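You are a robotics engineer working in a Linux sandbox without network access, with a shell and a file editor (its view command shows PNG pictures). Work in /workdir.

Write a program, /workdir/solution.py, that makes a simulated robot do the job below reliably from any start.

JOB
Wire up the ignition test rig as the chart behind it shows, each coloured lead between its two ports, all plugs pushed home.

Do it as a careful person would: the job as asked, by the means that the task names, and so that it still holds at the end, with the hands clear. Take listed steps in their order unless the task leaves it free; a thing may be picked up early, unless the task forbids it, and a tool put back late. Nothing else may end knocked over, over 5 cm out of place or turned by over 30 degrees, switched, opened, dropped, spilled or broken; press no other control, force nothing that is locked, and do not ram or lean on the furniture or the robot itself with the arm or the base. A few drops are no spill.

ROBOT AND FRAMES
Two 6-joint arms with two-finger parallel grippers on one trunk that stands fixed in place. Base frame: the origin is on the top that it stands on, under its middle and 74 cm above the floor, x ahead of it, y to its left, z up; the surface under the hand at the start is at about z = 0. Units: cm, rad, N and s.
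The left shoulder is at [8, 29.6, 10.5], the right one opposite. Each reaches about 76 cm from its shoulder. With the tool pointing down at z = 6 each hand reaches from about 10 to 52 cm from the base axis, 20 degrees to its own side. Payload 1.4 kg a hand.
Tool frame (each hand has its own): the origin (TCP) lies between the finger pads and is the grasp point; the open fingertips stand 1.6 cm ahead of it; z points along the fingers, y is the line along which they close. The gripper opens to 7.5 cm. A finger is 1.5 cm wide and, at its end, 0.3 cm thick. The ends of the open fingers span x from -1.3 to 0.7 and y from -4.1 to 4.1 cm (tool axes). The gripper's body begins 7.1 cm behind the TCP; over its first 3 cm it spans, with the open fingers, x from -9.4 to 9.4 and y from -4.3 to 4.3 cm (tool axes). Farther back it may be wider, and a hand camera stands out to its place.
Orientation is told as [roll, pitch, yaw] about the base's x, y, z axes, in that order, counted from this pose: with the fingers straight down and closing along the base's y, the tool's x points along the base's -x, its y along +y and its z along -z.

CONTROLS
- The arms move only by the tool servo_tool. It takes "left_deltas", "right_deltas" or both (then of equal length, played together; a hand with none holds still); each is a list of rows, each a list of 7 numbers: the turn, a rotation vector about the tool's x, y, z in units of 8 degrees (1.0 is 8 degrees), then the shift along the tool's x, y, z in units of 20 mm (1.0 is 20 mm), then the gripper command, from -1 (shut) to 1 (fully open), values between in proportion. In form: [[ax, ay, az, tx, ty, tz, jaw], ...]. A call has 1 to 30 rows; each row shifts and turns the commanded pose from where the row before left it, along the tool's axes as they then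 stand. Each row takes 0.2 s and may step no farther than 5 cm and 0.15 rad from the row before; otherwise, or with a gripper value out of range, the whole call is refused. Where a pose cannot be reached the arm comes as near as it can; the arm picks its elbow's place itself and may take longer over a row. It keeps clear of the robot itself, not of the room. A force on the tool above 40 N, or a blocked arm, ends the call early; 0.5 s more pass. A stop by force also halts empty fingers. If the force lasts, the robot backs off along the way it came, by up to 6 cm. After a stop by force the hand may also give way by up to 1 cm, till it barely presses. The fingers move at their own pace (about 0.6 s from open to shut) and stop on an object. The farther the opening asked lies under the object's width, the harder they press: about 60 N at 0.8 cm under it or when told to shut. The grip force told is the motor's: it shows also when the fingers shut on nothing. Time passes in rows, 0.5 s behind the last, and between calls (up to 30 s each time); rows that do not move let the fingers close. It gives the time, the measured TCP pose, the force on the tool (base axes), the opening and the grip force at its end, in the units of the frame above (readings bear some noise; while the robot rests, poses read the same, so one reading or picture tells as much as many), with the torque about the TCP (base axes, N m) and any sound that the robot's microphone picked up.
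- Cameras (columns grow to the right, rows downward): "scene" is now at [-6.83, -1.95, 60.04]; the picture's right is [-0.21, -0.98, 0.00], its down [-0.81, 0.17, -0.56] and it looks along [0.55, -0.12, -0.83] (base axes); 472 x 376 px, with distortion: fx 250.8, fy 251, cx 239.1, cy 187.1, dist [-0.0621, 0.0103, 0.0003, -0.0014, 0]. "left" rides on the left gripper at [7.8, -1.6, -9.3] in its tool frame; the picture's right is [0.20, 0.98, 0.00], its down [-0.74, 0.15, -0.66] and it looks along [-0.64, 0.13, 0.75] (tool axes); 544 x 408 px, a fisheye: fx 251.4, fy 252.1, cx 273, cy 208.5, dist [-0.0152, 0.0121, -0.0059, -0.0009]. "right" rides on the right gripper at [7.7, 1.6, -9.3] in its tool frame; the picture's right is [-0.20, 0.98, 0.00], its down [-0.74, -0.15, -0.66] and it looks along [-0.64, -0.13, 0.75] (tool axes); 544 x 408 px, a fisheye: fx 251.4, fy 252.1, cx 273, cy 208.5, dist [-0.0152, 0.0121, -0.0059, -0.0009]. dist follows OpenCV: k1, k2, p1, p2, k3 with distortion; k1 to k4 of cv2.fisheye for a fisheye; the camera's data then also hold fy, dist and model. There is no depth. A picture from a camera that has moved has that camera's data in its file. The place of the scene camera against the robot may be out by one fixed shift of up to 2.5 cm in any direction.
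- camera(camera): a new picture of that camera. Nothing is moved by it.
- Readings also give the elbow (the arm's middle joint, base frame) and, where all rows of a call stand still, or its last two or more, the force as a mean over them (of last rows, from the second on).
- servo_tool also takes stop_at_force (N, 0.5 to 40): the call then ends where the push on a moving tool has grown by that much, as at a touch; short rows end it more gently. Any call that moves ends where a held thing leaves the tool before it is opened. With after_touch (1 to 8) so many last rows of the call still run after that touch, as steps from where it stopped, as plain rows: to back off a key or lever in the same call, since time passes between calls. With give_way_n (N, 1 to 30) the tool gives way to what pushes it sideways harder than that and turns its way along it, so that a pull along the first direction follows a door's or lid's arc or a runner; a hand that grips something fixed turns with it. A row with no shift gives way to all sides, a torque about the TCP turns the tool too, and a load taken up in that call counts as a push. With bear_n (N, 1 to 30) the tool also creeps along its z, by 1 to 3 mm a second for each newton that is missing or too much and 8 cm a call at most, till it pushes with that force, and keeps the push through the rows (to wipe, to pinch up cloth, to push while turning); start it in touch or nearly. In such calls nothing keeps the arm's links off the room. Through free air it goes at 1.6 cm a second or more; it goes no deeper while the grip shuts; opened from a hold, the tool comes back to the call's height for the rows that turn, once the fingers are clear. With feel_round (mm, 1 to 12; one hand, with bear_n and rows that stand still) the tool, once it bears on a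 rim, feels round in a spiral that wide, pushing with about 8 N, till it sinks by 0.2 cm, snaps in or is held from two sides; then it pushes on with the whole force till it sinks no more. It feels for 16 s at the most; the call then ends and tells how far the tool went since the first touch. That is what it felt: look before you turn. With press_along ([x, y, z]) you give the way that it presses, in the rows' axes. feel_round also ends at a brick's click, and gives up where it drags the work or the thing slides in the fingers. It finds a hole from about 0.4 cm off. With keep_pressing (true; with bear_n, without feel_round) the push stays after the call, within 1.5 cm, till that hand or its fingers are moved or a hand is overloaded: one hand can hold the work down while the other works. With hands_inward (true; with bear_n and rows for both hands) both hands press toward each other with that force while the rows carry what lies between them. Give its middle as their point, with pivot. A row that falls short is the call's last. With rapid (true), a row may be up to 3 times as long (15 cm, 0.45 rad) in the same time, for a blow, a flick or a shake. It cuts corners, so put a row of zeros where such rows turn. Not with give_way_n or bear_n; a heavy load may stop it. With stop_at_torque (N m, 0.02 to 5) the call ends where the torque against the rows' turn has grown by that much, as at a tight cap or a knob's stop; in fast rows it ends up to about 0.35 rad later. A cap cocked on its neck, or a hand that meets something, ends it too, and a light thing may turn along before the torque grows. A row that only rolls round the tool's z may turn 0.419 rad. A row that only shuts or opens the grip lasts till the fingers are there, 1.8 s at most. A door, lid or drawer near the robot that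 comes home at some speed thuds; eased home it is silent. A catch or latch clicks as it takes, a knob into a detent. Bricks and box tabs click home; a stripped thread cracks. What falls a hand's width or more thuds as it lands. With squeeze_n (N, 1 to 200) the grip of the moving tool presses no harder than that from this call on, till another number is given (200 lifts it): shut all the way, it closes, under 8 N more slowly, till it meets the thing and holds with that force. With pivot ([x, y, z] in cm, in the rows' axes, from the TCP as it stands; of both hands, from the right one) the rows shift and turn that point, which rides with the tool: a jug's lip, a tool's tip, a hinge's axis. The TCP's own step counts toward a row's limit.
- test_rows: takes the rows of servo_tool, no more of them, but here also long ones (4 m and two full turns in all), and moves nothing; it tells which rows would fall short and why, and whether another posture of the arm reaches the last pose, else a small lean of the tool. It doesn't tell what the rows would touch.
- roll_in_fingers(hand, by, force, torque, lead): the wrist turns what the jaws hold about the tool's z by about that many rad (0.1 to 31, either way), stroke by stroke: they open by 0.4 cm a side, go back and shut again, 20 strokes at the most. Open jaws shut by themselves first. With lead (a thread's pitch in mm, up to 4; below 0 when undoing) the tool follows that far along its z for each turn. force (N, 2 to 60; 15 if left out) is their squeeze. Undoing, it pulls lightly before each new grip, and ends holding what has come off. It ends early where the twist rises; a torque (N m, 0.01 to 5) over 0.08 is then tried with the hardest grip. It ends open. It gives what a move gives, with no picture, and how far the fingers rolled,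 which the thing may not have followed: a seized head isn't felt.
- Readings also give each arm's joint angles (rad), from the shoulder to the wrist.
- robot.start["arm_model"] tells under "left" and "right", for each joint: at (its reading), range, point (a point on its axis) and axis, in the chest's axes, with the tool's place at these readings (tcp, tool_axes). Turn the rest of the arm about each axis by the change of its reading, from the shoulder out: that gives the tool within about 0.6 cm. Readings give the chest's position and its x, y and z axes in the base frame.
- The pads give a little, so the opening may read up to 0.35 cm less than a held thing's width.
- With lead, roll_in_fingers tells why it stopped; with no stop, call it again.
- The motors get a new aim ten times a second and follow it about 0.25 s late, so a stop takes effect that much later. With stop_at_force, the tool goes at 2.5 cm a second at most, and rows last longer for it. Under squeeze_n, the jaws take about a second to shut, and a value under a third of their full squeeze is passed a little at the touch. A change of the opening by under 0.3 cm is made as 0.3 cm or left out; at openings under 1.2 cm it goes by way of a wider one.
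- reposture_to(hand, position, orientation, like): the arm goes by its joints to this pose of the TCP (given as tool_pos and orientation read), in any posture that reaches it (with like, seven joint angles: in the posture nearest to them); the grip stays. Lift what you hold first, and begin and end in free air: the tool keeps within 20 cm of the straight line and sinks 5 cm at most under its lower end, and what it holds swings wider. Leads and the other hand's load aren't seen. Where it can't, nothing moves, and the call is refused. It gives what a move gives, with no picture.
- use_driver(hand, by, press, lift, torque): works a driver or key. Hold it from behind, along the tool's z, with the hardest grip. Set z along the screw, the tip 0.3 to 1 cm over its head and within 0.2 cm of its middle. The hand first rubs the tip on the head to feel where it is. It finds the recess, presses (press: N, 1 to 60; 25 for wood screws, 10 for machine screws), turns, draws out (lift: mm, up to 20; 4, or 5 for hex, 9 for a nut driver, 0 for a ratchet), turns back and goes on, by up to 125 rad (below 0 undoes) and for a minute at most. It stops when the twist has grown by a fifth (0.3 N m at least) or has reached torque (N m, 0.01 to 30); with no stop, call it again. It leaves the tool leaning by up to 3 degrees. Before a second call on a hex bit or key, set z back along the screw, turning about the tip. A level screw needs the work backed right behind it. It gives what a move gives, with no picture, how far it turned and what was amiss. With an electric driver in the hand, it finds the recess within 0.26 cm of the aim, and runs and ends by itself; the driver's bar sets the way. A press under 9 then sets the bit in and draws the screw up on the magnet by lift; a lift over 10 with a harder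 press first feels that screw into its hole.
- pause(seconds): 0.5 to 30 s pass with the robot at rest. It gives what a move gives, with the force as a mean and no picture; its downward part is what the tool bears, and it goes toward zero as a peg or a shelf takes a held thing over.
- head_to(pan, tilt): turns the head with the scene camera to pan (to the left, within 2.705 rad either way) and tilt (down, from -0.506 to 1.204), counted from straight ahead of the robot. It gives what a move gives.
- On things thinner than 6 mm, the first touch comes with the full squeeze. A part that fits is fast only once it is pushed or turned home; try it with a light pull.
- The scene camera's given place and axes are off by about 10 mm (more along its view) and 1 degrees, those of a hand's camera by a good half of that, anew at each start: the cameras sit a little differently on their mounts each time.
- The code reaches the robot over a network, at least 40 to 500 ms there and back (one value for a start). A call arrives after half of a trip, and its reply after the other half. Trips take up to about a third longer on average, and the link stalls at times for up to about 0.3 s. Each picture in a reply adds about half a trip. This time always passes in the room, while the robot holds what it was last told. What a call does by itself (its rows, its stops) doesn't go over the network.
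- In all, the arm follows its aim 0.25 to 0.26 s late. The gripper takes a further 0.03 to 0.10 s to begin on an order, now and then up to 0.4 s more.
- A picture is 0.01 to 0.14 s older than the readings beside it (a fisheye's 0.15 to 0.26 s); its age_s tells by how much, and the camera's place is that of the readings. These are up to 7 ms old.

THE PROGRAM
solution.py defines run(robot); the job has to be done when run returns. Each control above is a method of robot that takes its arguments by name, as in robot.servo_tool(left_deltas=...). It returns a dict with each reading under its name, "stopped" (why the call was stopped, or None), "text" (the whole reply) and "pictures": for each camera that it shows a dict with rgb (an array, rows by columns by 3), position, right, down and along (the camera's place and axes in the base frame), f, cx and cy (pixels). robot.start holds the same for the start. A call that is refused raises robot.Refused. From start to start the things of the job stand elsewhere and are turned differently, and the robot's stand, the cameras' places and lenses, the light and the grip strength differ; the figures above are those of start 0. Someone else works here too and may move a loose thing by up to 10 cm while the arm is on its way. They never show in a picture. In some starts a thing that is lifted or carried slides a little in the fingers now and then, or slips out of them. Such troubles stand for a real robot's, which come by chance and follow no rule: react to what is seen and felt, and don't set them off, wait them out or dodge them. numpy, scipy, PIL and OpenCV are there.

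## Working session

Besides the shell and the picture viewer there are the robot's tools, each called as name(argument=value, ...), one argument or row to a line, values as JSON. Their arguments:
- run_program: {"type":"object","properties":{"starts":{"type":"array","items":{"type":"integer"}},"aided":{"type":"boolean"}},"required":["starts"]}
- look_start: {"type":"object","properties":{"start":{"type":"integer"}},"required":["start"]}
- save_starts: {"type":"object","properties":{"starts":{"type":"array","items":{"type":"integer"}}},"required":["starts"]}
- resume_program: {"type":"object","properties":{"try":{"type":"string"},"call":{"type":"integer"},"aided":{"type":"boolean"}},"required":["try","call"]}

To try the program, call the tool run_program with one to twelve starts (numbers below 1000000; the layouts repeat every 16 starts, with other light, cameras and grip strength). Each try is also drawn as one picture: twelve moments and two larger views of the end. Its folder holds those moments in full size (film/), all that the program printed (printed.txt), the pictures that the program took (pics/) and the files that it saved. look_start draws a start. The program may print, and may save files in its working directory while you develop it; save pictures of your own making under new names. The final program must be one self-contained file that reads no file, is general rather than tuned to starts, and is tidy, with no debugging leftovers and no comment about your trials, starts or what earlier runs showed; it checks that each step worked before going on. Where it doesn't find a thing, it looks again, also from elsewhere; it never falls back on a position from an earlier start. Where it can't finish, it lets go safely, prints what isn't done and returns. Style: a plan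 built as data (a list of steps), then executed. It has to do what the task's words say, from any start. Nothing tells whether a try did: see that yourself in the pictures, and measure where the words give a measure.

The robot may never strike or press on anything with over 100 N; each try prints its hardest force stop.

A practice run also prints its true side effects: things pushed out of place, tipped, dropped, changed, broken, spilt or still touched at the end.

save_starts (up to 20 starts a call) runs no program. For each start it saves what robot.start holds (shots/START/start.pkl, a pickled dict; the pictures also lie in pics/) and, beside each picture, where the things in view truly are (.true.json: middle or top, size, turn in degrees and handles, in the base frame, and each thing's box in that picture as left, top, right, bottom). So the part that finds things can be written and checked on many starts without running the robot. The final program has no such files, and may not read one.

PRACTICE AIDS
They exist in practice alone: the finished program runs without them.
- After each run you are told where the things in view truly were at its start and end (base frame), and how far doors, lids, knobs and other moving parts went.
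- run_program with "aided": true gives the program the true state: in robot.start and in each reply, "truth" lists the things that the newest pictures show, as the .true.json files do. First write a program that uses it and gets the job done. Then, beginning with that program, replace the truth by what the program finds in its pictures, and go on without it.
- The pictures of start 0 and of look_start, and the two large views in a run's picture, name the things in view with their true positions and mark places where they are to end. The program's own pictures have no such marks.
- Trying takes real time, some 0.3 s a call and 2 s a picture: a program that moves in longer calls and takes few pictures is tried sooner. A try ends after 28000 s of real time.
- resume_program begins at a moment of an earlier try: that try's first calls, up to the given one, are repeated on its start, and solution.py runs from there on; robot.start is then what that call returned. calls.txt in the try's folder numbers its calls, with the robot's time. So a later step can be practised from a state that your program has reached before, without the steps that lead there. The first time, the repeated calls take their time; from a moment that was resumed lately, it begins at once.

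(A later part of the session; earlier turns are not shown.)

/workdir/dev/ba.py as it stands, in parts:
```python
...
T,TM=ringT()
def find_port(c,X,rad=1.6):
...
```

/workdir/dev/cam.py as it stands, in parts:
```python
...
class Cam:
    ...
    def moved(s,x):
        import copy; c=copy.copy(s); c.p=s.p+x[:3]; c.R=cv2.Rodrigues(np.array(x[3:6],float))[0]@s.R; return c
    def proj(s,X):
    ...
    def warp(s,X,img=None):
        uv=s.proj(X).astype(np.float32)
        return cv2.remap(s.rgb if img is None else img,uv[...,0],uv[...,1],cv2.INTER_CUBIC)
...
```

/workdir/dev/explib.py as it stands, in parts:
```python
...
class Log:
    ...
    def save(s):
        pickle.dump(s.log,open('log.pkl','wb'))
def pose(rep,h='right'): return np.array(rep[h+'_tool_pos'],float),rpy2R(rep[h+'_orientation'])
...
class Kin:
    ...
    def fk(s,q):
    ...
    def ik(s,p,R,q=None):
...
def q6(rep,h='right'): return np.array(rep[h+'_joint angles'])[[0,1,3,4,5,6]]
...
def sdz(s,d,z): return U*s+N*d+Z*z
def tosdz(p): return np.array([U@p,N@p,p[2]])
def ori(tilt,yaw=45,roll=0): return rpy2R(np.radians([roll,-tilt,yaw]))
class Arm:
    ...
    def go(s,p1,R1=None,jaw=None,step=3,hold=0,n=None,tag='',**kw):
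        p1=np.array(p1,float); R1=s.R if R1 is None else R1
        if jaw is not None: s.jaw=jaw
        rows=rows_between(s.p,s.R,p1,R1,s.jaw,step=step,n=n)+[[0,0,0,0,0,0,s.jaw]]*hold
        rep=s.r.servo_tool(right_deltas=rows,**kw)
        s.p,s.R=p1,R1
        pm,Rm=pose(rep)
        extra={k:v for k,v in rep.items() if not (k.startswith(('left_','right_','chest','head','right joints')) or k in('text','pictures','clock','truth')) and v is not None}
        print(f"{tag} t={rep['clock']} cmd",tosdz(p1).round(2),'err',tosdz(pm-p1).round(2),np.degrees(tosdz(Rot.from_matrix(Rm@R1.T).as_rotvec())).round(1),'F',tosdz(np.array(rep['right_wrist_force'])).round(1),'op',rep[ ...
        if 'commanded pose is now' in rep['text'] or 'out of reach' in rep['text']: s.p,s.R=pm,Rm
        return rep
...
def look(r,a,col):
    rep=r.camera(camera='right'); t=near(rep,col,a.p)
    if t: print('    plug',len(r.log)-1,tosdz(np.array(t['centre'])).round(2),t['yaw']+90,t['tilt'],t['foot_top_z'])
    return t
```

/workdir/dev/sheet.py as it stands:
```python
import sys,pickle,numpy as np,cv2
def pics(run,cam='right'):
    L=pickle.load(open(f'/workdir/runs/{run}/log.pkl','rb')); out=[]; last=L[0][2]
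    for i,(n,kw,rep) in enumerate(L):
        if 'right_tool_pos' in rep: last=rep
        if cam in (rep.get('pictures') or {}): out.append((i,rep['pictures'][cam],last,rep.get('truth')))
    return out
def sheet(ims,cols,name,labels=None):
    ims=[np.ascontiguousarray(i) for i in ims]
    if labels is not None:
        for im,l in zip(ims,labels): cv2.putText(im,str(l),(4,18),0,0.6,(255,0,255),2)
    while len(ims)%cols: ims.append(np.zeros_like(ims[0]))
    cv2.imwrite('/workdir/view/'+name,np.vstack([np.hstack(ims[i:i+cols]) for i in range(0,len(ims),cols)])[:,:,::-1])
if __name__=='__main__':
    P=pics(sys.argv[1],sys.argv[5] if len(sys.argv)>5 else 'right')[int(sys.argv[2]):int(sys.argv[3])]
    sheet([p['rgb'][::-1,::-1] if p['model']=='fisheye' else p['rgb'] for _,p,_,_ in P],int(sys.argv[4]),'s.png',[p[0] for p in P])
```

```bash
cd /workdir; R=$(ls runs | tail -1); grep -v "^left_\|^chest" runs/$R/printed.txt | cut -c1-330; cat >> dev/sheet.py <<'EOF'
EOF
cat > dev/crop.py <<'EOF'
from sheet import *
P=pics(sys.argv[1]); sel=[int(x) for x in sys.argv[2].split(',')] if ',' in sys.argv[2] else [p[0] for p in P][slice(*map(int,sys.argv[2].split(':')))]
P=[p for p in P if p[0] in sel]
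x0,y0,w,h,z,cols=map(int,sys.argv[3:9]) if len(sys.argv)>3 else (205,150,130,160,3,4)
sheet([cv2.resize(p['rgb'][::-1,::-1][y0:y0+h,x0:x0+w],None,fx=z,fy=z,interpolation=cv2.INTER_CUBIC) for _,p,_,_ in P],cols,'s.png',[p[0] for p in P])
EOF
```

```text
 t=2.1 cmd [49.  7. 13.] err [ 0.02 -0.05 -0.06] [-0.4  0.1 -0.3] F [1.8 1.8 1.5] op 7.49 0.1 {}
 t=4.4 cmd [33.82 12.16  7.01] err [-0.07  0.02 -0.04] [-0.2  0.2  0. ] F [1.1 3.2 0.9] op 3.0 0.0 {}
    plug 3 [34.01 12.23  0.6 ] 44.0 90 [0.0, 1.2]
 t=6.4 cmd [33.82 12.16  3.01] err [-0.1   0.02  0.14] [-0.1  0.2 -0. ] F [0.8 2.5 1.4] op 3.0 0.1 {}
    plug 5 [34.01 12.23  0.6 ] 44.0 90 [0.0, 1.2]
touch t=9.3 cmd [33.82 12.16  0.51] err [-0.1   0.06  1.25] [-0.2  0.2 -0. ] F [-0.3  0.1  1.5] op 3.0 0.1 {'stopped': "stopped in row 9 (right hand): the force on the tool changed by as much as was asked; the commanded pose now lies on the row's line, as far along as the tool got", 'stopped in row 9 (right hand)': "the force on
    plug 7 [34.01 12.23  0.6 ] 44.0 90 [0.0, 1.2]
 t=11.1 cmd [33.82 12.16  0.66] err [0.02 0.07 1.21] [-0.2  0.2 -0.3] F [-0.8 -0.6 -1.8] op 3.0 0.0 {}
    plug 9 [34.01 12.23  0.6 ] 44.0 90 [0.0, 1.2]
close t=13.2 cmd [33.82 12.16  0.66] err [0.01 0.09 1.21] [-0.1  0.2 -0.3] F [-0.7  0.3  0.7] op 1.1 60.0 {}
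    plug 11 [33.87 12.23  0.6 ] 43.0 90 [0.0, 1.2]
clock: 13.2
right_tool_pos: [32.58, -15.26, 1.87]
right_orientation: [0.003, -0.26, 0.801]
right_wrist_force: [-0.3, 0.7, 0.7]
right_mean force: [-0.08, 0.09, 0.11]
right_torque: [0.0, -0.02, 0.01]
right_opening: 1.1
right_grip_force: 60.0
right_joint angles: [0.504, 0.136, 0.0, 2.1, 0.658, 1.492, -0.288]
right_elbow: [10.9, -27.28, 36.71]
right joints allow a turn about the tool's z of: [2.443, -1.745]
head pan, tilt: [-0.209, 0.974]
lift t=15.2 cmd [33.82 12.16  4.06] err [0.09 0.04 1.13] [-0.3  0.1 -0.5] F [-1.   0.8 -1.8] op 1.1 60.1 {}
    plug 13 [33.94 12.16  3.9 ] 44.0 90 [3.3, 4.5]
 t=17.2 cmd [36.05 15.18  4.19] err [0.09 0.   1.25] [-0.1  0.1 -0.5] F [-1.6 -2.1 -1.2] op 1.1 60.0 {}
    plug 15 [36.13 15.2   4.2 ] 44.0 90 [3.6, 4.8]
 t=19.0 cmd [36.08 15.16  4.02] err [ 0.05 -0.01  1.26] [-0.2  0.  -0.5] F [-0.8 -0.1  1. ] op 1.1 60.3 {}
    plug 17 [36.13 15.2   4.  ] 44.0 90 [3.4, 4.6]
in t=20.9 cmd [36.08 15.41  4.02] err [ 0.03 -0.07  1.24] [-0.2  0.  -0.4] F [-0.8 -2.9 -0.2] op 1.1 60.0 {}
    plug 19 [36.13 15.34  4.  ] 44.0 90 [3.4, 4.6]
in t=23.0 cmd [36.08 15.66  4.02] err [ 0.08 -0.02  1.26] [-0.1  0.1 -0.3] F [-0.2 -2.1 -0.4] op 1.1 60.3 {}
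    plug 21 [36.27 15.63  4.  ] 44.0 90 [3.4, 4.6]
in t=24.9 cmd [36.08 15.91  4.02] err [ 0.04 -0.02  1.22] [-0.1  0.1 -0.2] F [-0.2 -0.1  0.1] op 1.1 59.8 {}
    plug 23 [36.2  15.84  4.  ] 45.0 90 [3.4, 4.6]
in t=26.8 cmd [36.08 16.16  4.02] err [-0.01 -0.12  1.23] [-0.1  0.1 -0.1] F [-0.1 -3.4 -0.7] op 1.1 60.4 {}
    plug 25 [36.2  15.98  4.  ] 45.0 90 [3.4, 4.6]
in t=28.7 cmd [36.08 16.41  4.02] err [-0.08 -0.32  1.19] [-0.7  0.1 -0.1] F [-0.7 -3.5 -1. ] op 1.1 59.9 {}
    plug 27 [36.2  15.98  3.9 ] 45.0 89 [3.3, 4.6]
in t=30.7 cmd [36.08 16.66  4.02] err [-0.12 -0.52  1.16] [-1.4  0.1 -0.2] F [-0.8 -4.2 -0.8] op 1.1 60.5 {}
    plug 29 [36.13 16.05  3.9 ] 45.0 89 [3.2, 4.6]
in t=32.6 cmd [36.08 16.91  4.02] err [-0.13 -0.78  1.15] [-1.9  0.3 -0.1] F [ 0.2 -4.3  1.9] op 1.1 59.3 {}
    plug 31 [36.06 15.98  3.9 ] 45.0 88 [3.2, 4.6]
in t=34.7 cmd [36.08 17.16  4.02] err [-0.13 -1.01  1.2 ] [-2.2  0.4 -0.1] F [ 0.1 -5.9  1.5] op 1.1 59.7 {}
    plug 33 [36.06 15.98  4.  ] 45.0 88 [3.3, 4.7]
in t=36.6 cmd [36.08 17.41  4.02] err [-0.15 -1.28  1.22] [-2.8  0.5 -0.1] F [-0.3 -7.9  1.8] op 1.1 59.6 {}
    plug 35 [36.06 15.98  4.  ] 45.0 87 [3.3, 4.7]
in t=38.6 cmd [36.08 17.66  4.02] err [-0.17 -1.54  1.25] [-3.6  0.4 -0.3] F [-0.7 -7.2  2.7] op 1.1 60.7 {}
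    plug 37 [36.13 15.91  4.  ] 44.0 86 [3.3, 4.8]
in t=40.5 cmd [36.08 17.91  4.02] err [-0.17 -1.81  1.31] [-4.2  0.5 -0.2] F [ 0.1 -7.2  3.4] op 1.1 59.8 {}
    plug 39 [36.06 15.84  4.1 ] 44.0 86 [3.3, 4.9]
in t=42.5 cmd [36.08 18.16  4.02] err [-0.18 -2.06  1.33] [-4.7  0.5 -0.2] F [-0.4 -8.5  3.6] op 1.1 59.7 {}
    plug 41 [36.06 15.84  4.1 ] 44.0 85 [3.3, 4.9]
in t=44.5 cmd [36.08 18.41  4.02] err [-0.19 -2.33  1.36] [-5.2  0.4 -0.3] F [ 0.5 -9.8  3.3] op 1.1 59.7 {}
    plug 43 [36.06 15.84  4.1 ] 44.0 85 [3.3, 5.0]
in t=46.5 cmd [36.08 18.66  4.02] err [-0.21 -2.61  1.38] [-5.8  0.6 -0.3] F [  0.8 -10.1   4.5] op 1.1 60.1 {}
    plug 45 [36.13 15.77  4.2 ] 44.0 84 [3.3, 5.0]
in t=48.5 cmd [36.08 18.91  4.02] err [-0.23 -2.88  1.4 ] [-6.5  0.6 -0.3] F [ -0.2 -11.4   7. ] op 1.1 60.2 {}
    plug 47 [36.06 15.7   4.2 ] 44.0 83 [3.3, 5.1]
in t=50.5 cmd [36.08 19.16  4.02] err [-0.23 -3.15  1.43] [-7.1  0.5 -0.3] F [ -0.4 -10.8   7.3] op 1.1 59.5 {}
    plug 49 [36.06 15.7   4.3 ] 44.0 83 [3.3, 5.2]
relax t=52.5 cmd [36.08 18.66  4.02] err [-0.2  -2.64  1.38] [-6.1  0.3 -0.4] F [ 0.8 -4.8  8.2] op 1.1 60.0 {}
    plug 51 [36.06 15.7   4.2 ] 44.0 84 [3.3, 5.1]
open t=54.6 cmd [36.08 18.66  4.02] err [-0.54 -2.65  1.42] [-5.9  1.4 -0.1] F [-1.  -5.4  7.1] op 2.28 0.1 {}
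    plug 53 [35.57 16.05  0.6 ] 46.0 90 [0.0, 1.2]
up t=56.7 cmd [36.08 17.66  9.02] err [ 0.08 -0.09  1.23] [-0.2 -0.   0. ] F [-0.6 -0.1 -0.6] op 2.32 0.0 {}
    plug 55 [35.57 16.05  0.6 ] 46.0 90 [0.0, 1.2]
up t=58.8 cmd [38.08 14.66  9.02] err [-0.08 -0.13  1.27] [-0.5 -0.1 -0.3] F [1.1 2.3 0.9] op 7.49 0.1 {}
    plug 57 [35.57 16.05  0.6 ] 46.0 90 [0.0, 1.2]
```

```bash
cd /workdir/dev; python3 crop.py 004_start0 3,5,7,11,13,17,21,23,25,29,39,49 205 150 130 160 3 4; python3 - <<'EOF'
import pickle
L=pickle.load(open('/workdir/runs/004_start0/log.pkl','rb'))
print(L[6][2]['text'][-900:])
EOF
```

```text
eft_orientation: [0.0, 0.003, -0.001]
left_wrist_force: [-0.2, 0.4, 0.7]
left_torque: [-0.04, -0.02, 0.01]
left_opening: 7.49
left_grip_force: 0.1
left_joint angles: [0.199, 0.066, 0.0, 1.707, 1.372, 1.569, 0.197]
left_elbow: [9.68, 29.31, 36.78]
right_tool_pos: [32.49, -15.2, 1.76]
right_orientation: [0.004, -0.259, 0.805]
right_wrist_force: [-0.1, 0.3, 1.5]
right_torque: [-0.02, -0.01, 0.02]
right_opening: 3.0
right_grip_force: 0.1
right_joint angles: [0.508, 0.136, 0.0, 2.105, 0.653, 1.494, -0.286]
right_elbow: [10.9, -27.28, 36.71]
right joints allow a turn about the tool's z of: [2.443, -1.745]
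chest position: [-0.0, -0.01, 10.5]
chest axes: [[1.0, 0.0, 0.0], [0.0, 1.0, 0.0], [0.0, 0.0, 1.0]]
head pan, tilt: [-0.209, 0.974]
stopped in row 9 (right hand): the force on the tool changed by as much as was asked; the commanded pose now lies on the row's line, as far along as the tool got
```

View /workdir/view/s.png

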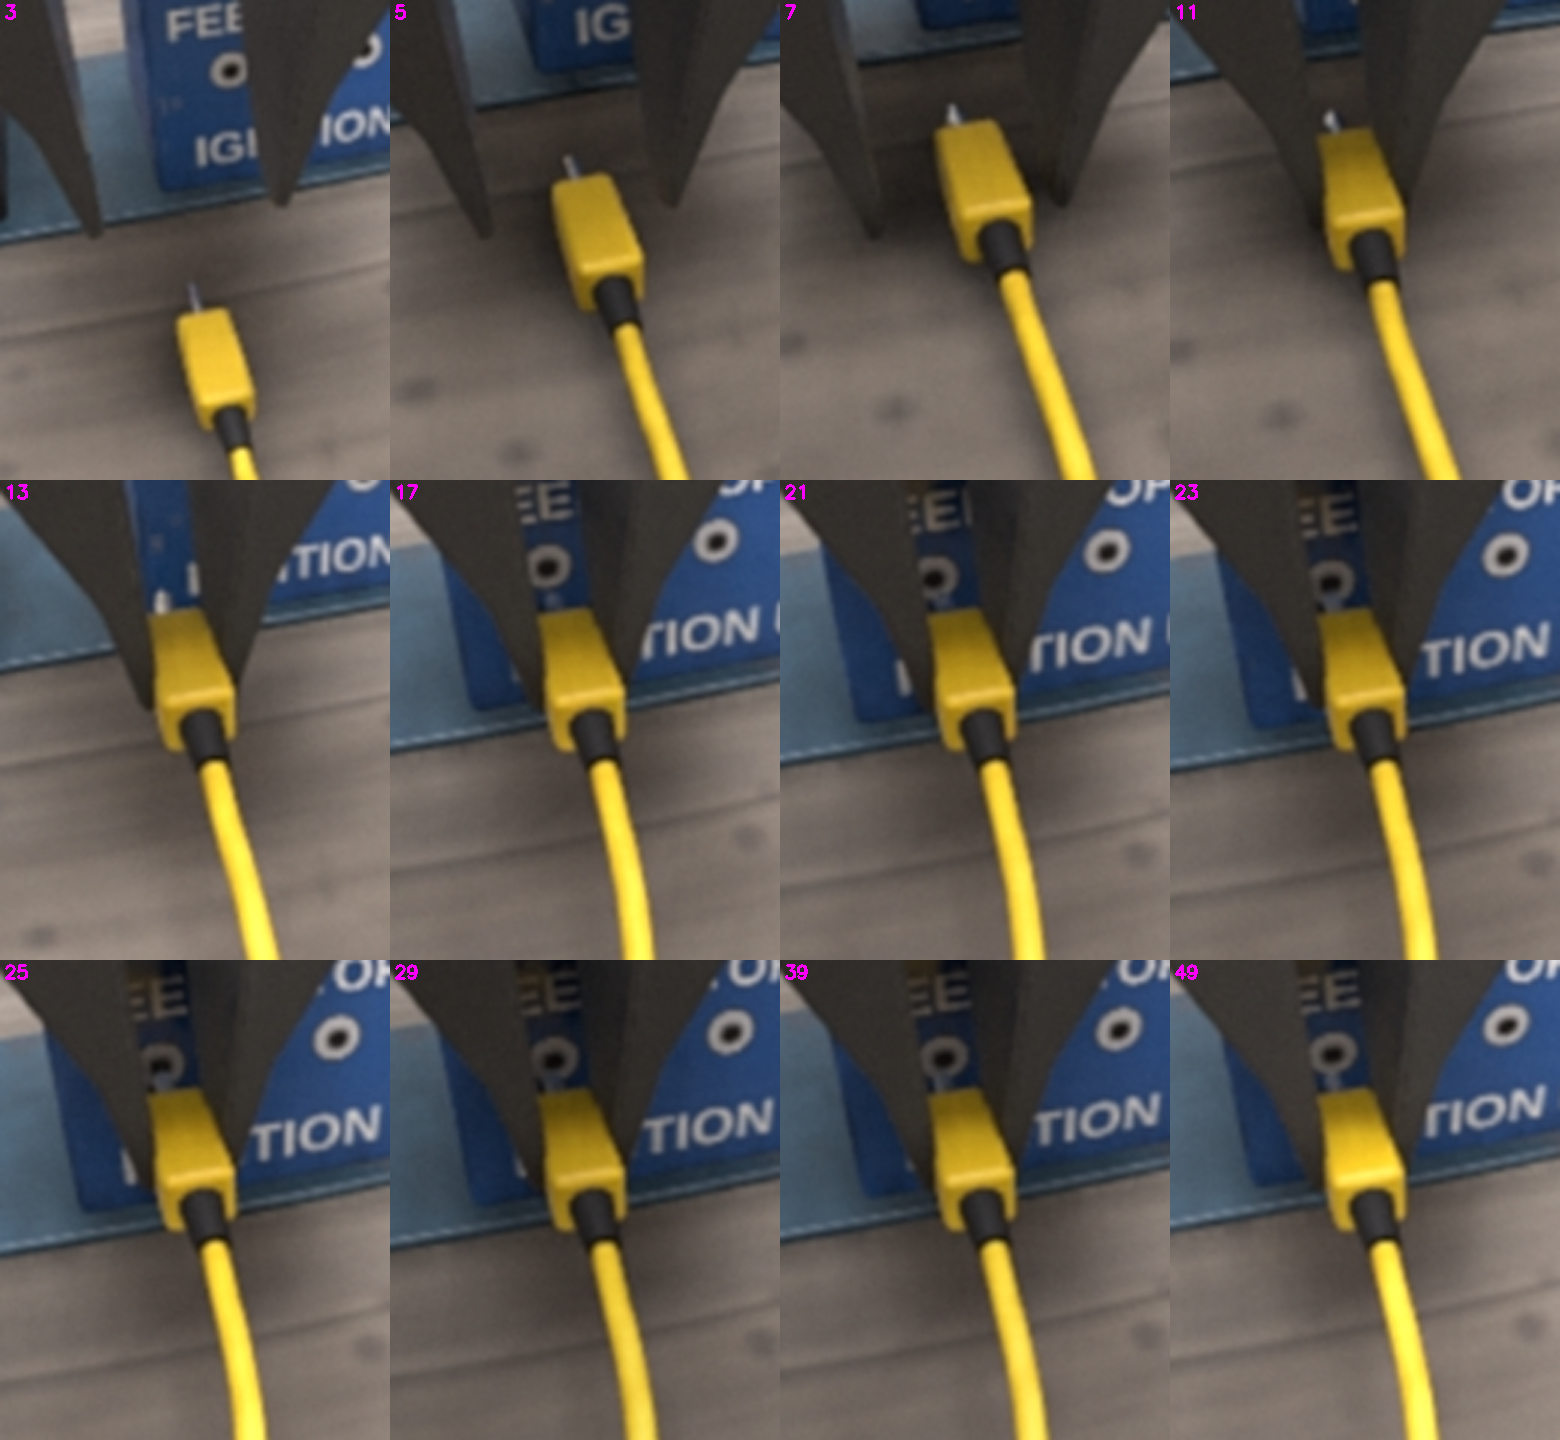

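```bash
cd /workdir/dev; ls ../runs/004_start0/film; python3 - <<'EOF'
from sheet import *
import glob
P=pics('004_start0')
a=[p[1]['rgb'][::-1,::-1] for p in P if p[0] in (25,49,53)]
sheet(a,3,'s1.png',[25,49,53])
fs=sorted(glob.glob('../runs/004_start0/film/*'))
print([cv2.imread(f).shape for f in fs])
sheet([cv2.resize(cv2.imread(f)[20:220,130:330,::-1],None,fx=3,fy=3,interpolation=cv2.INTER_CUBIC) for f in (fs[2],fs[6],fs[9])],3,'s.png')
a=cv2.imread('../view/s.png');b=cv2.imread('../view/s1.png')
cv2.imwrite('../view/s.png',np.vstack([a,cv2.resize(b,(1800,450))]))
EOF
```

```text
00_0s.png
01_6s.png
02_13s.png
03_19s.png
04_25s.png
05_31s.png
06_31s.png
07_37s.png
08_42s.png
09_49s.png
10_55s.png
11_59s.png
[(400, 640, 3), (400, 640, 3), (400, 640, 3), (400, 640, 3), (400, 640, 3), (400, 640, 3), (400, 640, 3), (400, 640, 3), (400, 640, 3), (400, 640, 3), (400, 640, 3), (400, 640, 3)]
```

View /workdir/view/s.png

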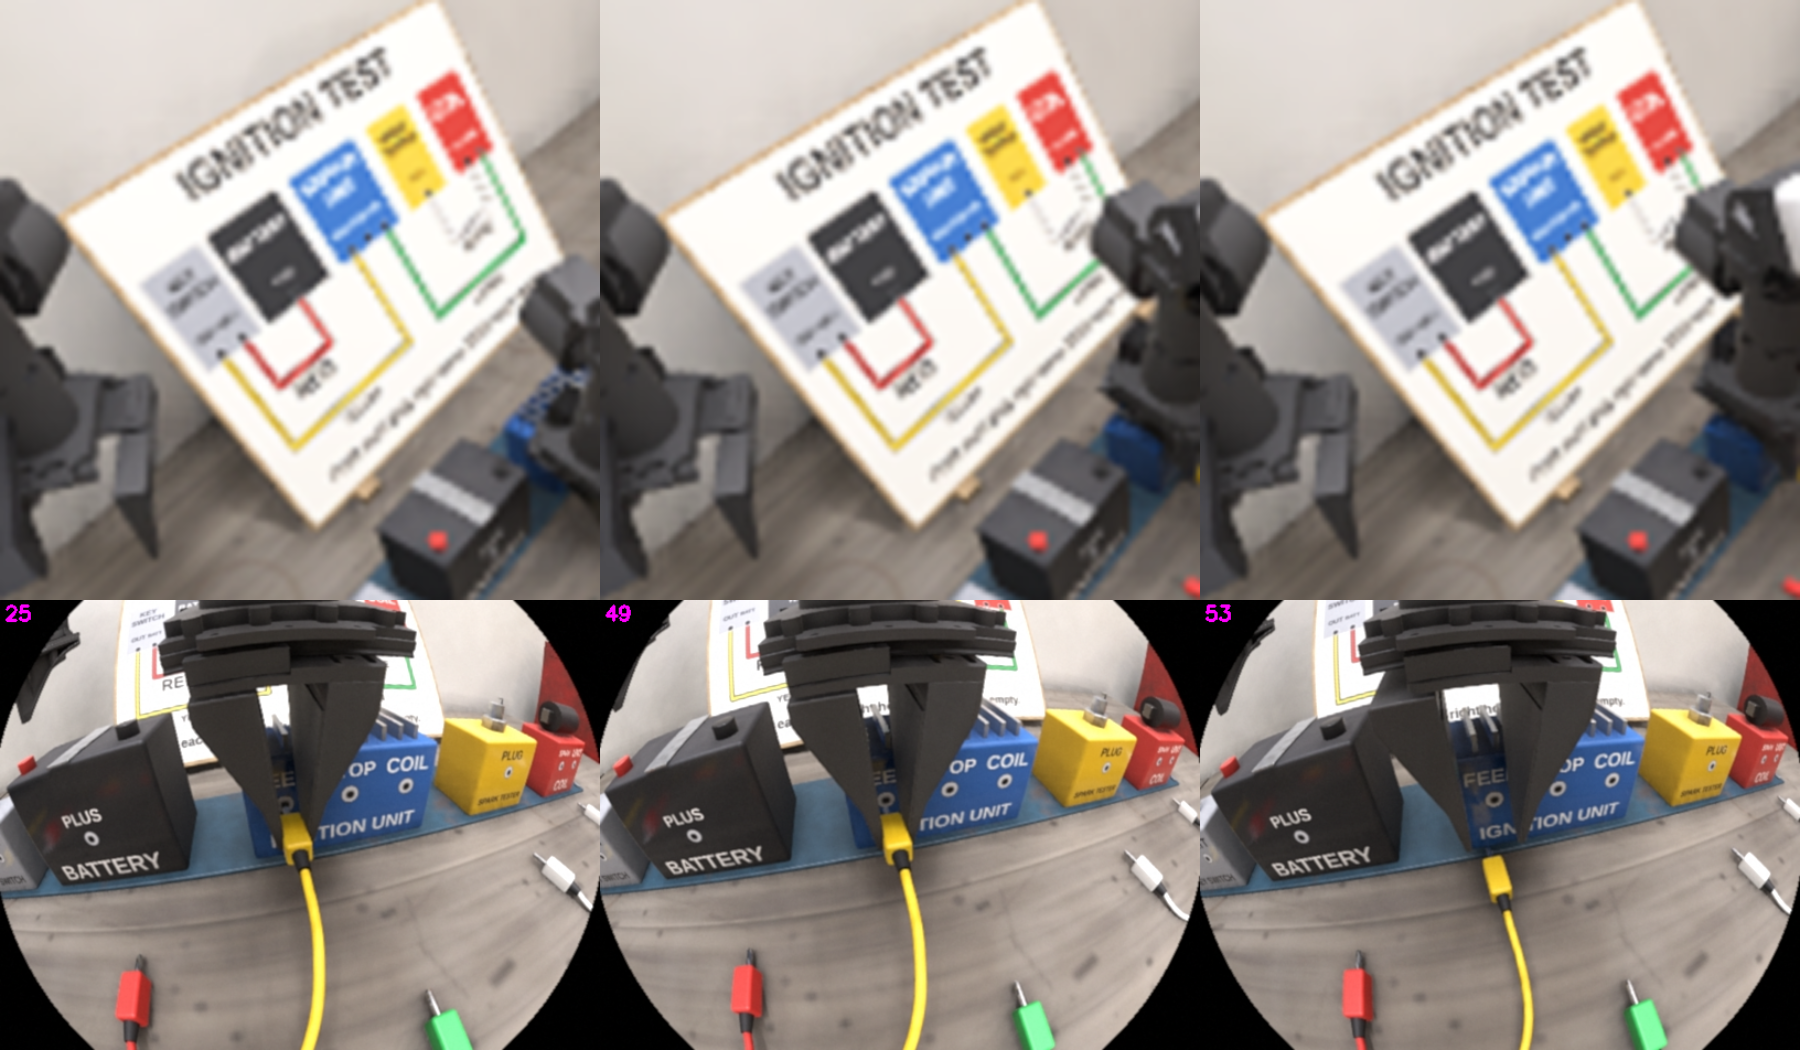

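```bash
cd /workdir/dev; cat > t3.py <<'EOF'
from cam import *
ims=[]
def grid(im,x0,z0,res):
    for k in range(-8,9,1):
        x=int(round((k-x0)/res)); cv2.line(im,(x,0),(x,im.shape[0]),(0,255,0) if k==0 else (255,255,0),1) if k%2==0 else None
    for k in range(-8,4,2):
        y=int(round((k-z0)/res)); cv2.line(im,(0,y),(im.shape[1],y),(0,255,0) if k==0 else (255,255,0),1)
    return im
for s in (0,2,5,13):
  for yy in (-3.75,3.75):
    d=pickle.load(open(f'../shots/{s}/start.pkl','rb'))
    c=Cam(d['pictures']['right']); p,R=pose(d)
    if yy<0: print(s,(R.T@(c.p-p)).round(2),(R.T@c.R).T.round(2).tolist())
    X,Zz=np.meshgrid(np.arange(-5,5,0.025),np.arange(-8,3,0.025))
    P=p+np.stack([X,np.full_like(X,yy),Zz],-1)@R.T
    im=(255*(c.warp(P)/255.)**0.6).astype(np.uint8)
    ims.append(grid(im,-5,-8,0.025))
sheet(ims,4,'s.png')
for s in range(16):
    d=pickle.load(open(f'../shots/{s}/start.pkl','rb'))
    c=Cam(d['pictures']['right']); p,R=pose(d)
    print(s,(R.T@(c.p-p)).round(2),(R.T@c.R).T.round(2).tolist(),c.c,c.k)
EOF
python3 t3.py | tail -16
```

```text
0 [ 7.76  1.59 -9.36] [[-0.2, 0.98, 0.0], [-0.74, -0.15, -0.66], [-0.64, -0.13, 0.75]] [273.  208.5] [-0.0152  0.0121 -0.0059 -0.0009]
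1 [ 7.72  1.57 -9.39] [[-0.2, 0.98, 0.0], [-0.74, -0.15, -0.66], [-0.64, -0.13, 0.75]] [273.  208.5] [-0.0152  0.0121 -0.0059 -0.0009]
2 [ 7.81  1.62 -9.4 ] [[-0.2, 0.98, -0.0], [-0.74, -0.16, -0.66], [-0.64, -0.13, 0.76]] [273.  208.5] [-0.0152  0.0121 -0.0059 -0.0009]
3 [ 7.65  1.57 -9.38] [[-0.2, 0.98, 0.0], [-0.74, -0.15, -0.66], [-0.64, -0.13, 0.75]] [273.  208.5] [-0.0152  0.0121 -0.0059 -0.0009]
4 [ 7.69  1.67 -9.39] [[-0.2, 0.98, 0.0], [-0.74, -0.15, -0.66], [-0.64, -0.13, 0.75]] [273.  208.5] [-0.0152  0.0121 -0.0059 -0.0009]
5 [ 7.72  1.63 -9.38] [[-0.2, 0.98, 0.0], [-0.74, -0.15, -0.66], [-0.64, -0.13, 0.75]] [273.  208.5] [-0.0152  0.0121 -0.0059 -0.0009]
6 [ 7.76  1.66 -9.39] [[-0.2, 0.98, 0.0], [-0.74, -0.15, -0.66], [-0.64, -0.14, 0.75]] [273.  208.5] [-0.0152  0.0121 -0.0059 -0.0009]
7 [ 7.67  1.62 -9.37] [[-0.2, 0.98, -0.0], [-0.74, -0.15, -0.65], [-0.64, -0.13, 0.76]] [273.  208.5] [-0.0152  0.0121 -0.0059 -0.0009]
8 [ 7.75  1.64 -9.37] [[-0.2, 0.98, -0.0], [-0.74, -0.15, -0.66], [-0.64, -0.13, 0.75]] [273.  208.5] [-0.0152  0.0121 -0.0059 -0.0009]
9 [ 7.77  1.66 -9.38] [[-0.2, 0.98, -0.0], [-0.74, -0.15, -0.66], [-0.64, -0.13, 0.75]] [273.  208.5] [-0.0152  0.0121 -0.0059 -0.0009]
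10 [ 7.7   1.57 -9.38] [[-0.2, 0.98, -0.0], [-0.74, -0.15, -0.66], [-0.64, -0.13, 0.75]] [273.  208.5] [-0.0152  0.0121 -0.0059 -0.0009]
11 [ 7.77  1.61 -9.37] [[-0.2, 0.98, 0.0], [-0.74, -0.15, -0.66], [-0.64, -0.13, 0.75]] [273.  208.5] [-0.0152  0.0121 -0.0059 -0.0009]
12 [ 7.71  1.56 -9.38] [[-0.2, 0.98, 0.0], [-0.74, -0.15, -0.66], [-0.64, -0.13, 0.75]] [273.  208.5] [-0.0152  0.0121 -0.0059 -0.0009]
13 [ 7.71  1.55 -9.39] [[-0.2, 0.98, 0.0], [-0.74, -0.15, -0.66], [-0.64, -0.13, 0.75]] [273.  208.5] [-0.0152  0.0121 -0.0059 -0.0009]
14 [ 7.8   1.64 -9.38] [[-0.2, 0.98, -0.0], [-0.74, -0.15, -0.66], [-0.64, -0.13, 0.75]] [273.  208.5] [-0.0152  0.0121 -0.0059 -0.0009]
15 [ 7.72  1.6  -9.38] [[-0.2, 0.98, 0.0], [-0.74, -0.15, -0.66], [-0.64, -0.13, 0.75]] [273.  208.5] [-0.0152  0.0121 -0.0059 -0.0009]
```

View /workdir/view/s.png

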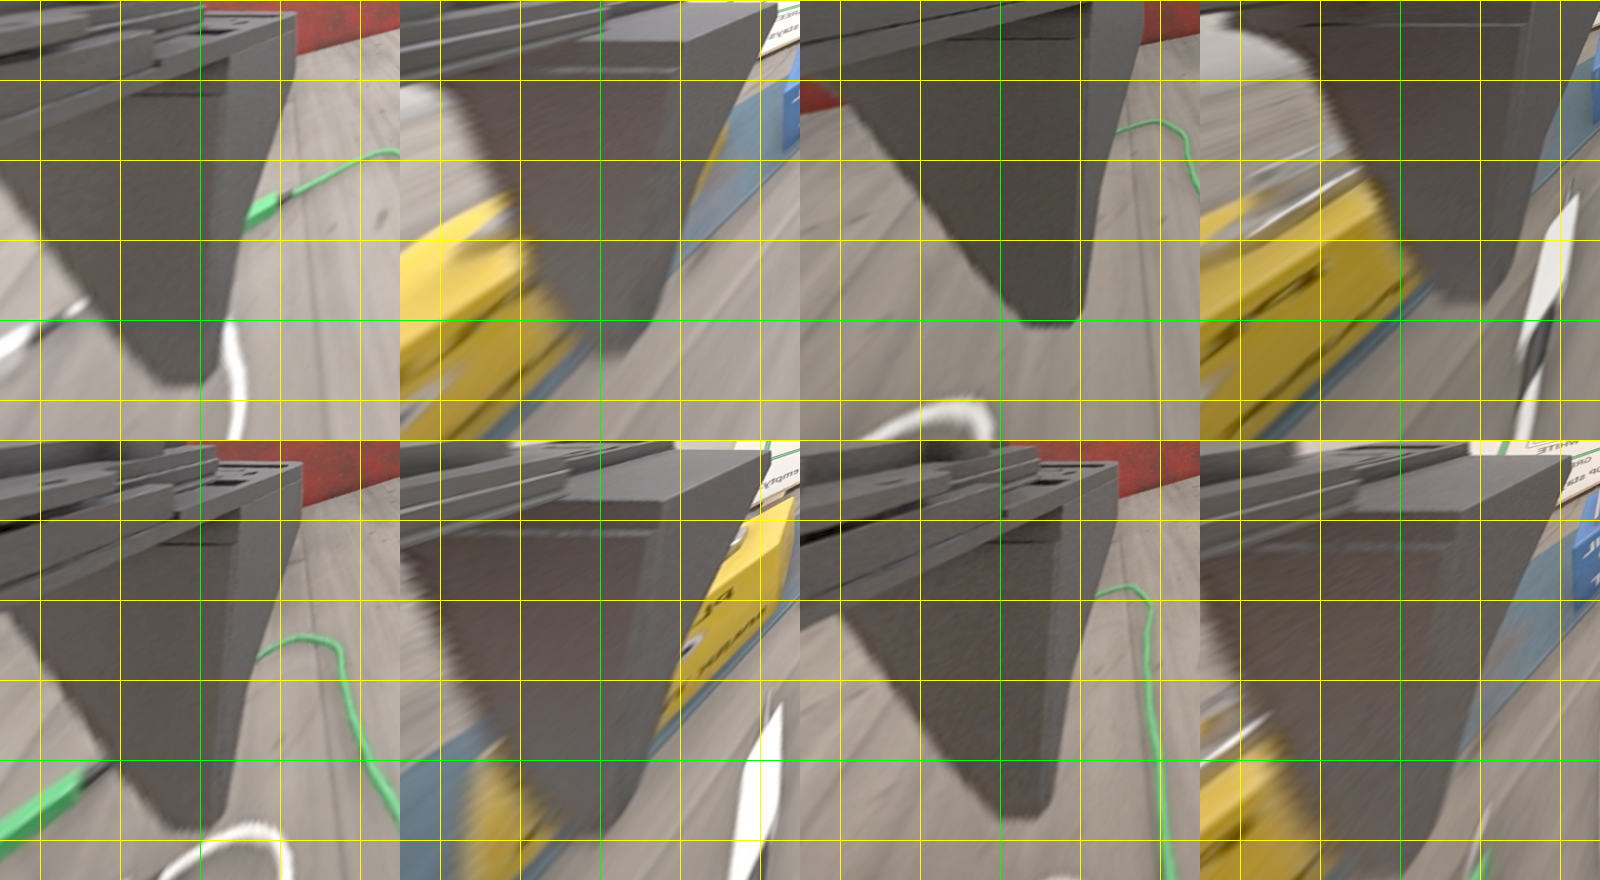

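```bash
cd /workdir/dev; cat > t4.py <<'EOF'
from ba import *
run='003_start0'
ports,xs,ids=pickle.load(open(f'ba_{run}.pkl','rb'))
L=pickle.load(open(f'../runs/{run}/log.pkl','rb')); K=Kin(L[0][2])
PP=[p for p in pics(run) if p[0] in ids]; cams=[Cam(p[1]) for p in PP]
obs=[]
for i,c0 in enumerate(cams):
    c=c0.moved(xs[i])
    for j,X in enumerate(ports):
        v=X-c.p
        if abs(v@U)>1.5*(v@N): continue
        px,sc=find_port(c,X,0.5)
        if sc>0.75: obs.append((i,j,px))
I=np.array([o[0] for o in obs]);Jx=np.array([o[1] for o in obs]);PX=np.array([o[2] for o in obs])
Js=[];tau=[]
for p in PP:
    pp,R,J=K.fk(q6(p[2])); Js.append((pose(p[2]),J))
def mv(i,x):
    (p,R),J=Js[i]; c=cams[i]
    t=J@x[:6]; dp=t[:3]+np.cross(t[3:],c.p-p)+R@x[6:9]; return np.r_[dp,t[3:]+R@x[9:12]]
def res(x):
    pts=np.array([sdz(x[15+j],x[12]+x[13]*(x[15+j]-40),x[14]) for j in range(9)]);out=[]
    for i,c in enumerate(cams):
        m=I==i; out.append(((c.moved(mv(i,x)).proj(pts[Jx[m]])-PX[m])/0.3).ravel())
    return np.concatenate(out+[x[:6]/0.03,x[6:9]/0.4,x[9:12]/0.01])
sol=least_squares(res,np.r_[np.zeros(12),18.5,0,4.3,[tosdz(p)[0] for p in ports]],loss='soft_l1')
x=sol.x;print(np.degrees(x[:6]).round(2),x[6:9].round(2),np.degrees(x[9:12]).round(2),x[12:15].round(3),(x[15:]-x[15]).round(2),x[15])
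r=sol.fun[:2*len(obs)].reshape(-1,2)*0.3
for i in range(len(cams)): print(ids[i],r[I==i].mean(0).round(2),r[I==i].std(0).round(2),tosdz(mv(i,x)[:3]).round(2),np.degrees(tosdz(mv(i,x)[3:])).round(1))
# stiffness
L=pickle.load(open(f'../runs/004_start0/log.pkl','rb'))
k=0
for i in range(18,50,2):
    k+=1; rep=L[i][2]; q=q6(rep); p,R,J=K.fk(q)
    qc,_,_=K.ik(sdz(36.08,15.16+0.25*k,4.02+1.25),ori(15,47.2),q)
    tq=J[:3].T@np.array(rep['right_mean force'])/100+J[3:].T@np.array(rep['right_torque'])
    print(k,np.degrees(qc-q).round(2),(-tq).round(2),tosdz(np.array(rep['right_mean force'])).round(1))
EOF
python3 t4.py
```

```text
[10.76  0.09 -1.12  1.96  0.3   2.45] [ 0.51 -0.14 -0.45] [ 0.08 -0.81  0.26] [22.195  0.181  5.242] [ 0.    3.99 15.07 27.26 31.06 34.85 45.47 56.38 60.34] 2.0512631952869484
3 [ 0.63 -0.28] [0.21 0.16] [-3.05  3.32  0.84] [-0.   1.3  8.1]
7 [-0.09 -0.13] [0.16 0.3 ] [-3.81  6.43  0.77] [0.1 1.5 8.1]
9 [ 0.34 -0.22] [0.11 0.05] [-3.61  3.9   0.83] [-0.   1.3  8.1]
11 [0.2  0.48] [0.08 0.25] [-3.51  1.25  0.85] [-0.2  1.   8.1]
13 [0.08 0.56] [0.16 0.35] [-3.42 -1.36  0.83] [-0.1  0.5  8.1]
15 [ 0.97 -0.67] [0.22 0.24] [-3.3  -3.95  0.77] [0.2 0.1 8.1]
17 [ 0.3  -2.15] [0.35 0.86] [-4.32 -4.22  0.75] [0.2 0.1 8.1]
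19 [-2.23 -1.37] [0.49 0.33] [-4.32 -3.11  0.76] [0.1 0.2 8.1]
21 [-1.99 -0.7 ] [0.46 0.54] [-4.37 -1.42  0.79] [-0.1  0.5  8.1]
23 [-1.47 -0.01] [0.15 0.6 ] [-4.4  -0.15  0.8 ] [-0.1  0.7  8.1]
25 [-1.57  0.61] [0.23 0.33] [-4.42  1.15  0.81] [-0.1  0.9  8.1]
27 [0.04 0.59] [0.2  0.34] [-4.46  2.26  0.82] [-0.1  1.   8.1]
29 [-0.72  0.25] [0.58 0.21] [-4.49  3.57  0.82] [-0.1  1.2  8.1]
31 [-0.16  0.14] [0.37 0.1 ] [-4.54  4.66  0.82] [-0.   1.3  8.1]
33 [0.31 0.1 ] [0.58 0.19] [-4.6   5.74  0.81] [0.  1.4 8.1]
35 [-0.4  -0.01] [0.3  0.28] [-4.7   6.64  0.79] [0.  1.4 8.1]
37 [-0.22 -0.26] [0.27 0.42] [-4.75  6.45  0.82] [0.  1.2 8.1]
39 [0.23 0.46] [0.01 0.2 ] [-4.83  3.67  1.09] [-0.1  0.2  8. ]
41 [ 0.23 -0.12] [0.11 0.08] [-4.76  1.25  1.1 ] [-0.2 -0.1  8. ]
43 [-0.24  0.21] [0.18 0.09] [-4.67 -1.37  1.07] [-0.1 -0.4  8. ]
45 [ 1.39 -0.63] [0.33 0.06] [-4.61 -3.62  1.03] [ 0.  -0.7  8. ]
1 [ 0.11 -0.01  0.03 -0.22 -0.08 -0.27] [ 0.05 -0.26 -1.02 -0.7  -0.01 -0.07] [-0.9 -2.9 -0.5]
2 [ 0.13 -0.14  0.22 -0.22 -0.05 -0.14] [ 0.07 -0.38 -1.15 -0.78 -0.06 -0.03] [-0.8 -3.  -0.7]
3 [ 0.08 -0.05 -0.   -0.11 -0.02 -0.07] [ 0.03 -0.22 -0.74 -0.52 -0.03 -0.01] [-0.5 -2.  -0.3]
4 [ 0.1   0.05 -0.11 -0.04  0.01 -0.06] [ 0.15 -0.38 -1.2  -0.76 -0.06 -0.05] [-0.7 -3.4 -0.9]
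5 [ 0.05  0.09 -0.17 -0.67 -0.07 -0.06] [ 0.27 -0.37 -1.41 -0.97 -0.05 -0.06] [-0.6 -4.3 -0.7]
6 [-0.06 -0.05 -0.01 -1.28 -0.33 -0.11] [ 0.3  -0.79 -2.08 -1.33 -0.13 -0.02] [-0.8 -5.5 -1.6]
7 [ 0.07 -0.06 -0.02 -1.89 -0.3   0.01] [ 0.48  0.18 -1.47 -1.29 -0.14 -0.02] [-0.5 -6.4  0.9]
8 [ 0.19  0.15 -0.21 -2.21 -0.27  0.13] [ 0.56  0.16 -1.59 -1.45 -0.2  -0.  ] [-0.4 -6.8  1.1]
9 [ 0.19  0.19 -0.06 -2.98 -0.35  0.24] [ 0.64  0.62 -1.34 -1.48 -0.16  0.  ] [-0.3 -7.3  2.3]
10 [ 0.25  0.06  0.08 -3.75 -0.61  0.13] [ 0.79  1.   -1.33 -1.64 -0.21 -0.01] [-0.3 -8.5  3.3]
11 [ 0.25  0.05  0.22 -4.52 -0.64  0.12] [ 0.78  1.31 -0.9  -1.44 -0.26 -0.01] [-0.1 -7.8  4. ]
12 [ 0.25  0.15  0.06 -4.93 -0.84  0.24] [ 0.83  1.04 -1.64 -1.93 -0.23 -0.02] [-0.5 -9.8  3.5]
13 [ 0.25  0.37 -0.1  -5.34 -0.99  0.29] [ 1.03  1.3  -1.4  -1.89 -0.28  0.04] [ 0.2 -9.9  4.2]
14 [ 0.36  0.36  0.02 -6.09 -1.07  0.28] [ 1.17  1.25 -1.71 -2.15 -0.37  0.  ] [  0.1 -11.    4.1]
15 [ 0.41  0.3   0.01 -6.71 -1.28  0.27] [ 1.21  1.91 -1.28 -2.13 -0.32  0.02] [  0.2 -11.3   5.9]
16 [ 0.4   0.29  0.12 -7.45 -1.42  0.26] [ 1.21  2.06 -1.58 -2.5  -0.43 -0.04] [ -0.4 -12.8   6.5]
```

```bash
cd /workdir; python3 - <<'EOF'
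s=open('dev/explib.py').read()
s=s.replace("""        s.p,s.R=p1,R1
        pm,Rm=pose(rep)""","""        p0=s.p
        s.p,s.R=p1,R1
        pm,Rm=pose(rep)
        if "row's line" in rep['text']:
            e=(p1-p0)/np.linalg.norm(p1-p0); s.p=p0+e*((pm-p0)@e)""")
s=s.replace("or k in('text','pictures','clock','truth')","or k.startswith('stopped in') or k in('text','pictures','clock','truth')")
s+='''
COMP=1/np.array([150,150,150,14,16,16.])
def loaded(K,p,R,F,q0):
    q,_,_=K.ik(p,R,q0); p_,R_,J=K.fk(q)
    return K.fk(q+COMP*(J[:3].T@F)/100)[:2]
'''
open('dev/explib.py','w').write(s)
EOF
cat > dev/e4.py <<'EOF'
def run(robot):
    r=Log(robot); a=Arm(r)
    try:
        err=sdz(0.1,-0.2,-0.2)
        a.go(sdz(49,7,13),ori(40))
        R=ori(40,44+2.2)
        c=np.array([32.7,-15.4,0.6]); dirn=N
        g=c-0.5*dirn+[0,0,-0.5]-R@[0.5,0,1.6]-err
        a.go(g+[0,0,7],R,jaw=-0.2,hold=2); look(r,a,'yellow')
        a.go(g+[0,0,3.5],R,jaw=-0.2,hold=2); look(r,a,'yellow')
        a.go(g+[0,0,1],R,hold=2); look(r,a,'yellow')
        a.go(g+[0,0,-1.5],R,step=0.2,stop_at_force=4,tag='touch'); look(r,a,'yellow')
        a.go(a.p+[0,0,.15],R,hold=2); look(r,a,'yellow')
        rep=a.go(a.p,R,jaw=-1,hold=3,tag='close'); look(r,a,'yellow')
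        a.go(a.p+[0,0,3.4],ori(40,47.2),hold=2,tag='lift'); t=look(r,a,'yellow')
        for k in range(2):
            a.go(a.p+sdz(36.17,18.48-2.5-0.8,4.3)-t['centre'],hold=2); t=look(r,a,'yellow')
        for k in range(6):
            rep=a.go(a.p+0.25*N,hold=3,tag='in'); look(r,a,'yellow')
        p0,R=a.p.copy(),a.R.copy()
        for F in (2,4,6,8,10,12,14,17,20,23,26,13,0):
            pm,Rm=pose(r.last)
            pt=p0+N*((pm-p0)@N)
            a.go(*loaded(a.K,pt+(0.1*N if F else 0),R,F*N,q6(r.last)),hold=3,tag=f'F{F}',step=1); t=look(r,a,'yellow')
            pm,Rm=pose(r.last); print('       at',tosdz(pm-p0).round(2),np.degrees(tosdz(Rot.from_matrix(Rm@R.T).as_rotvec())).round(1))
        a.go(a.p,jaw=-0.4,hold=3,tag='open'); look(r,a,'yellow')
        a.go(a.p+sdz(0,-2,4),hold=3,tag='up'); look(r,a,'yellow')
        a.go(a.p+sdz(4,-2,0),jaw=1,hold=3,tag='up'); look(r,a,'yellow')
    finally:
        r.save()
EOF
cat dev/explib.py dev/e4.py > solution.py
```

```text
(no output)
```

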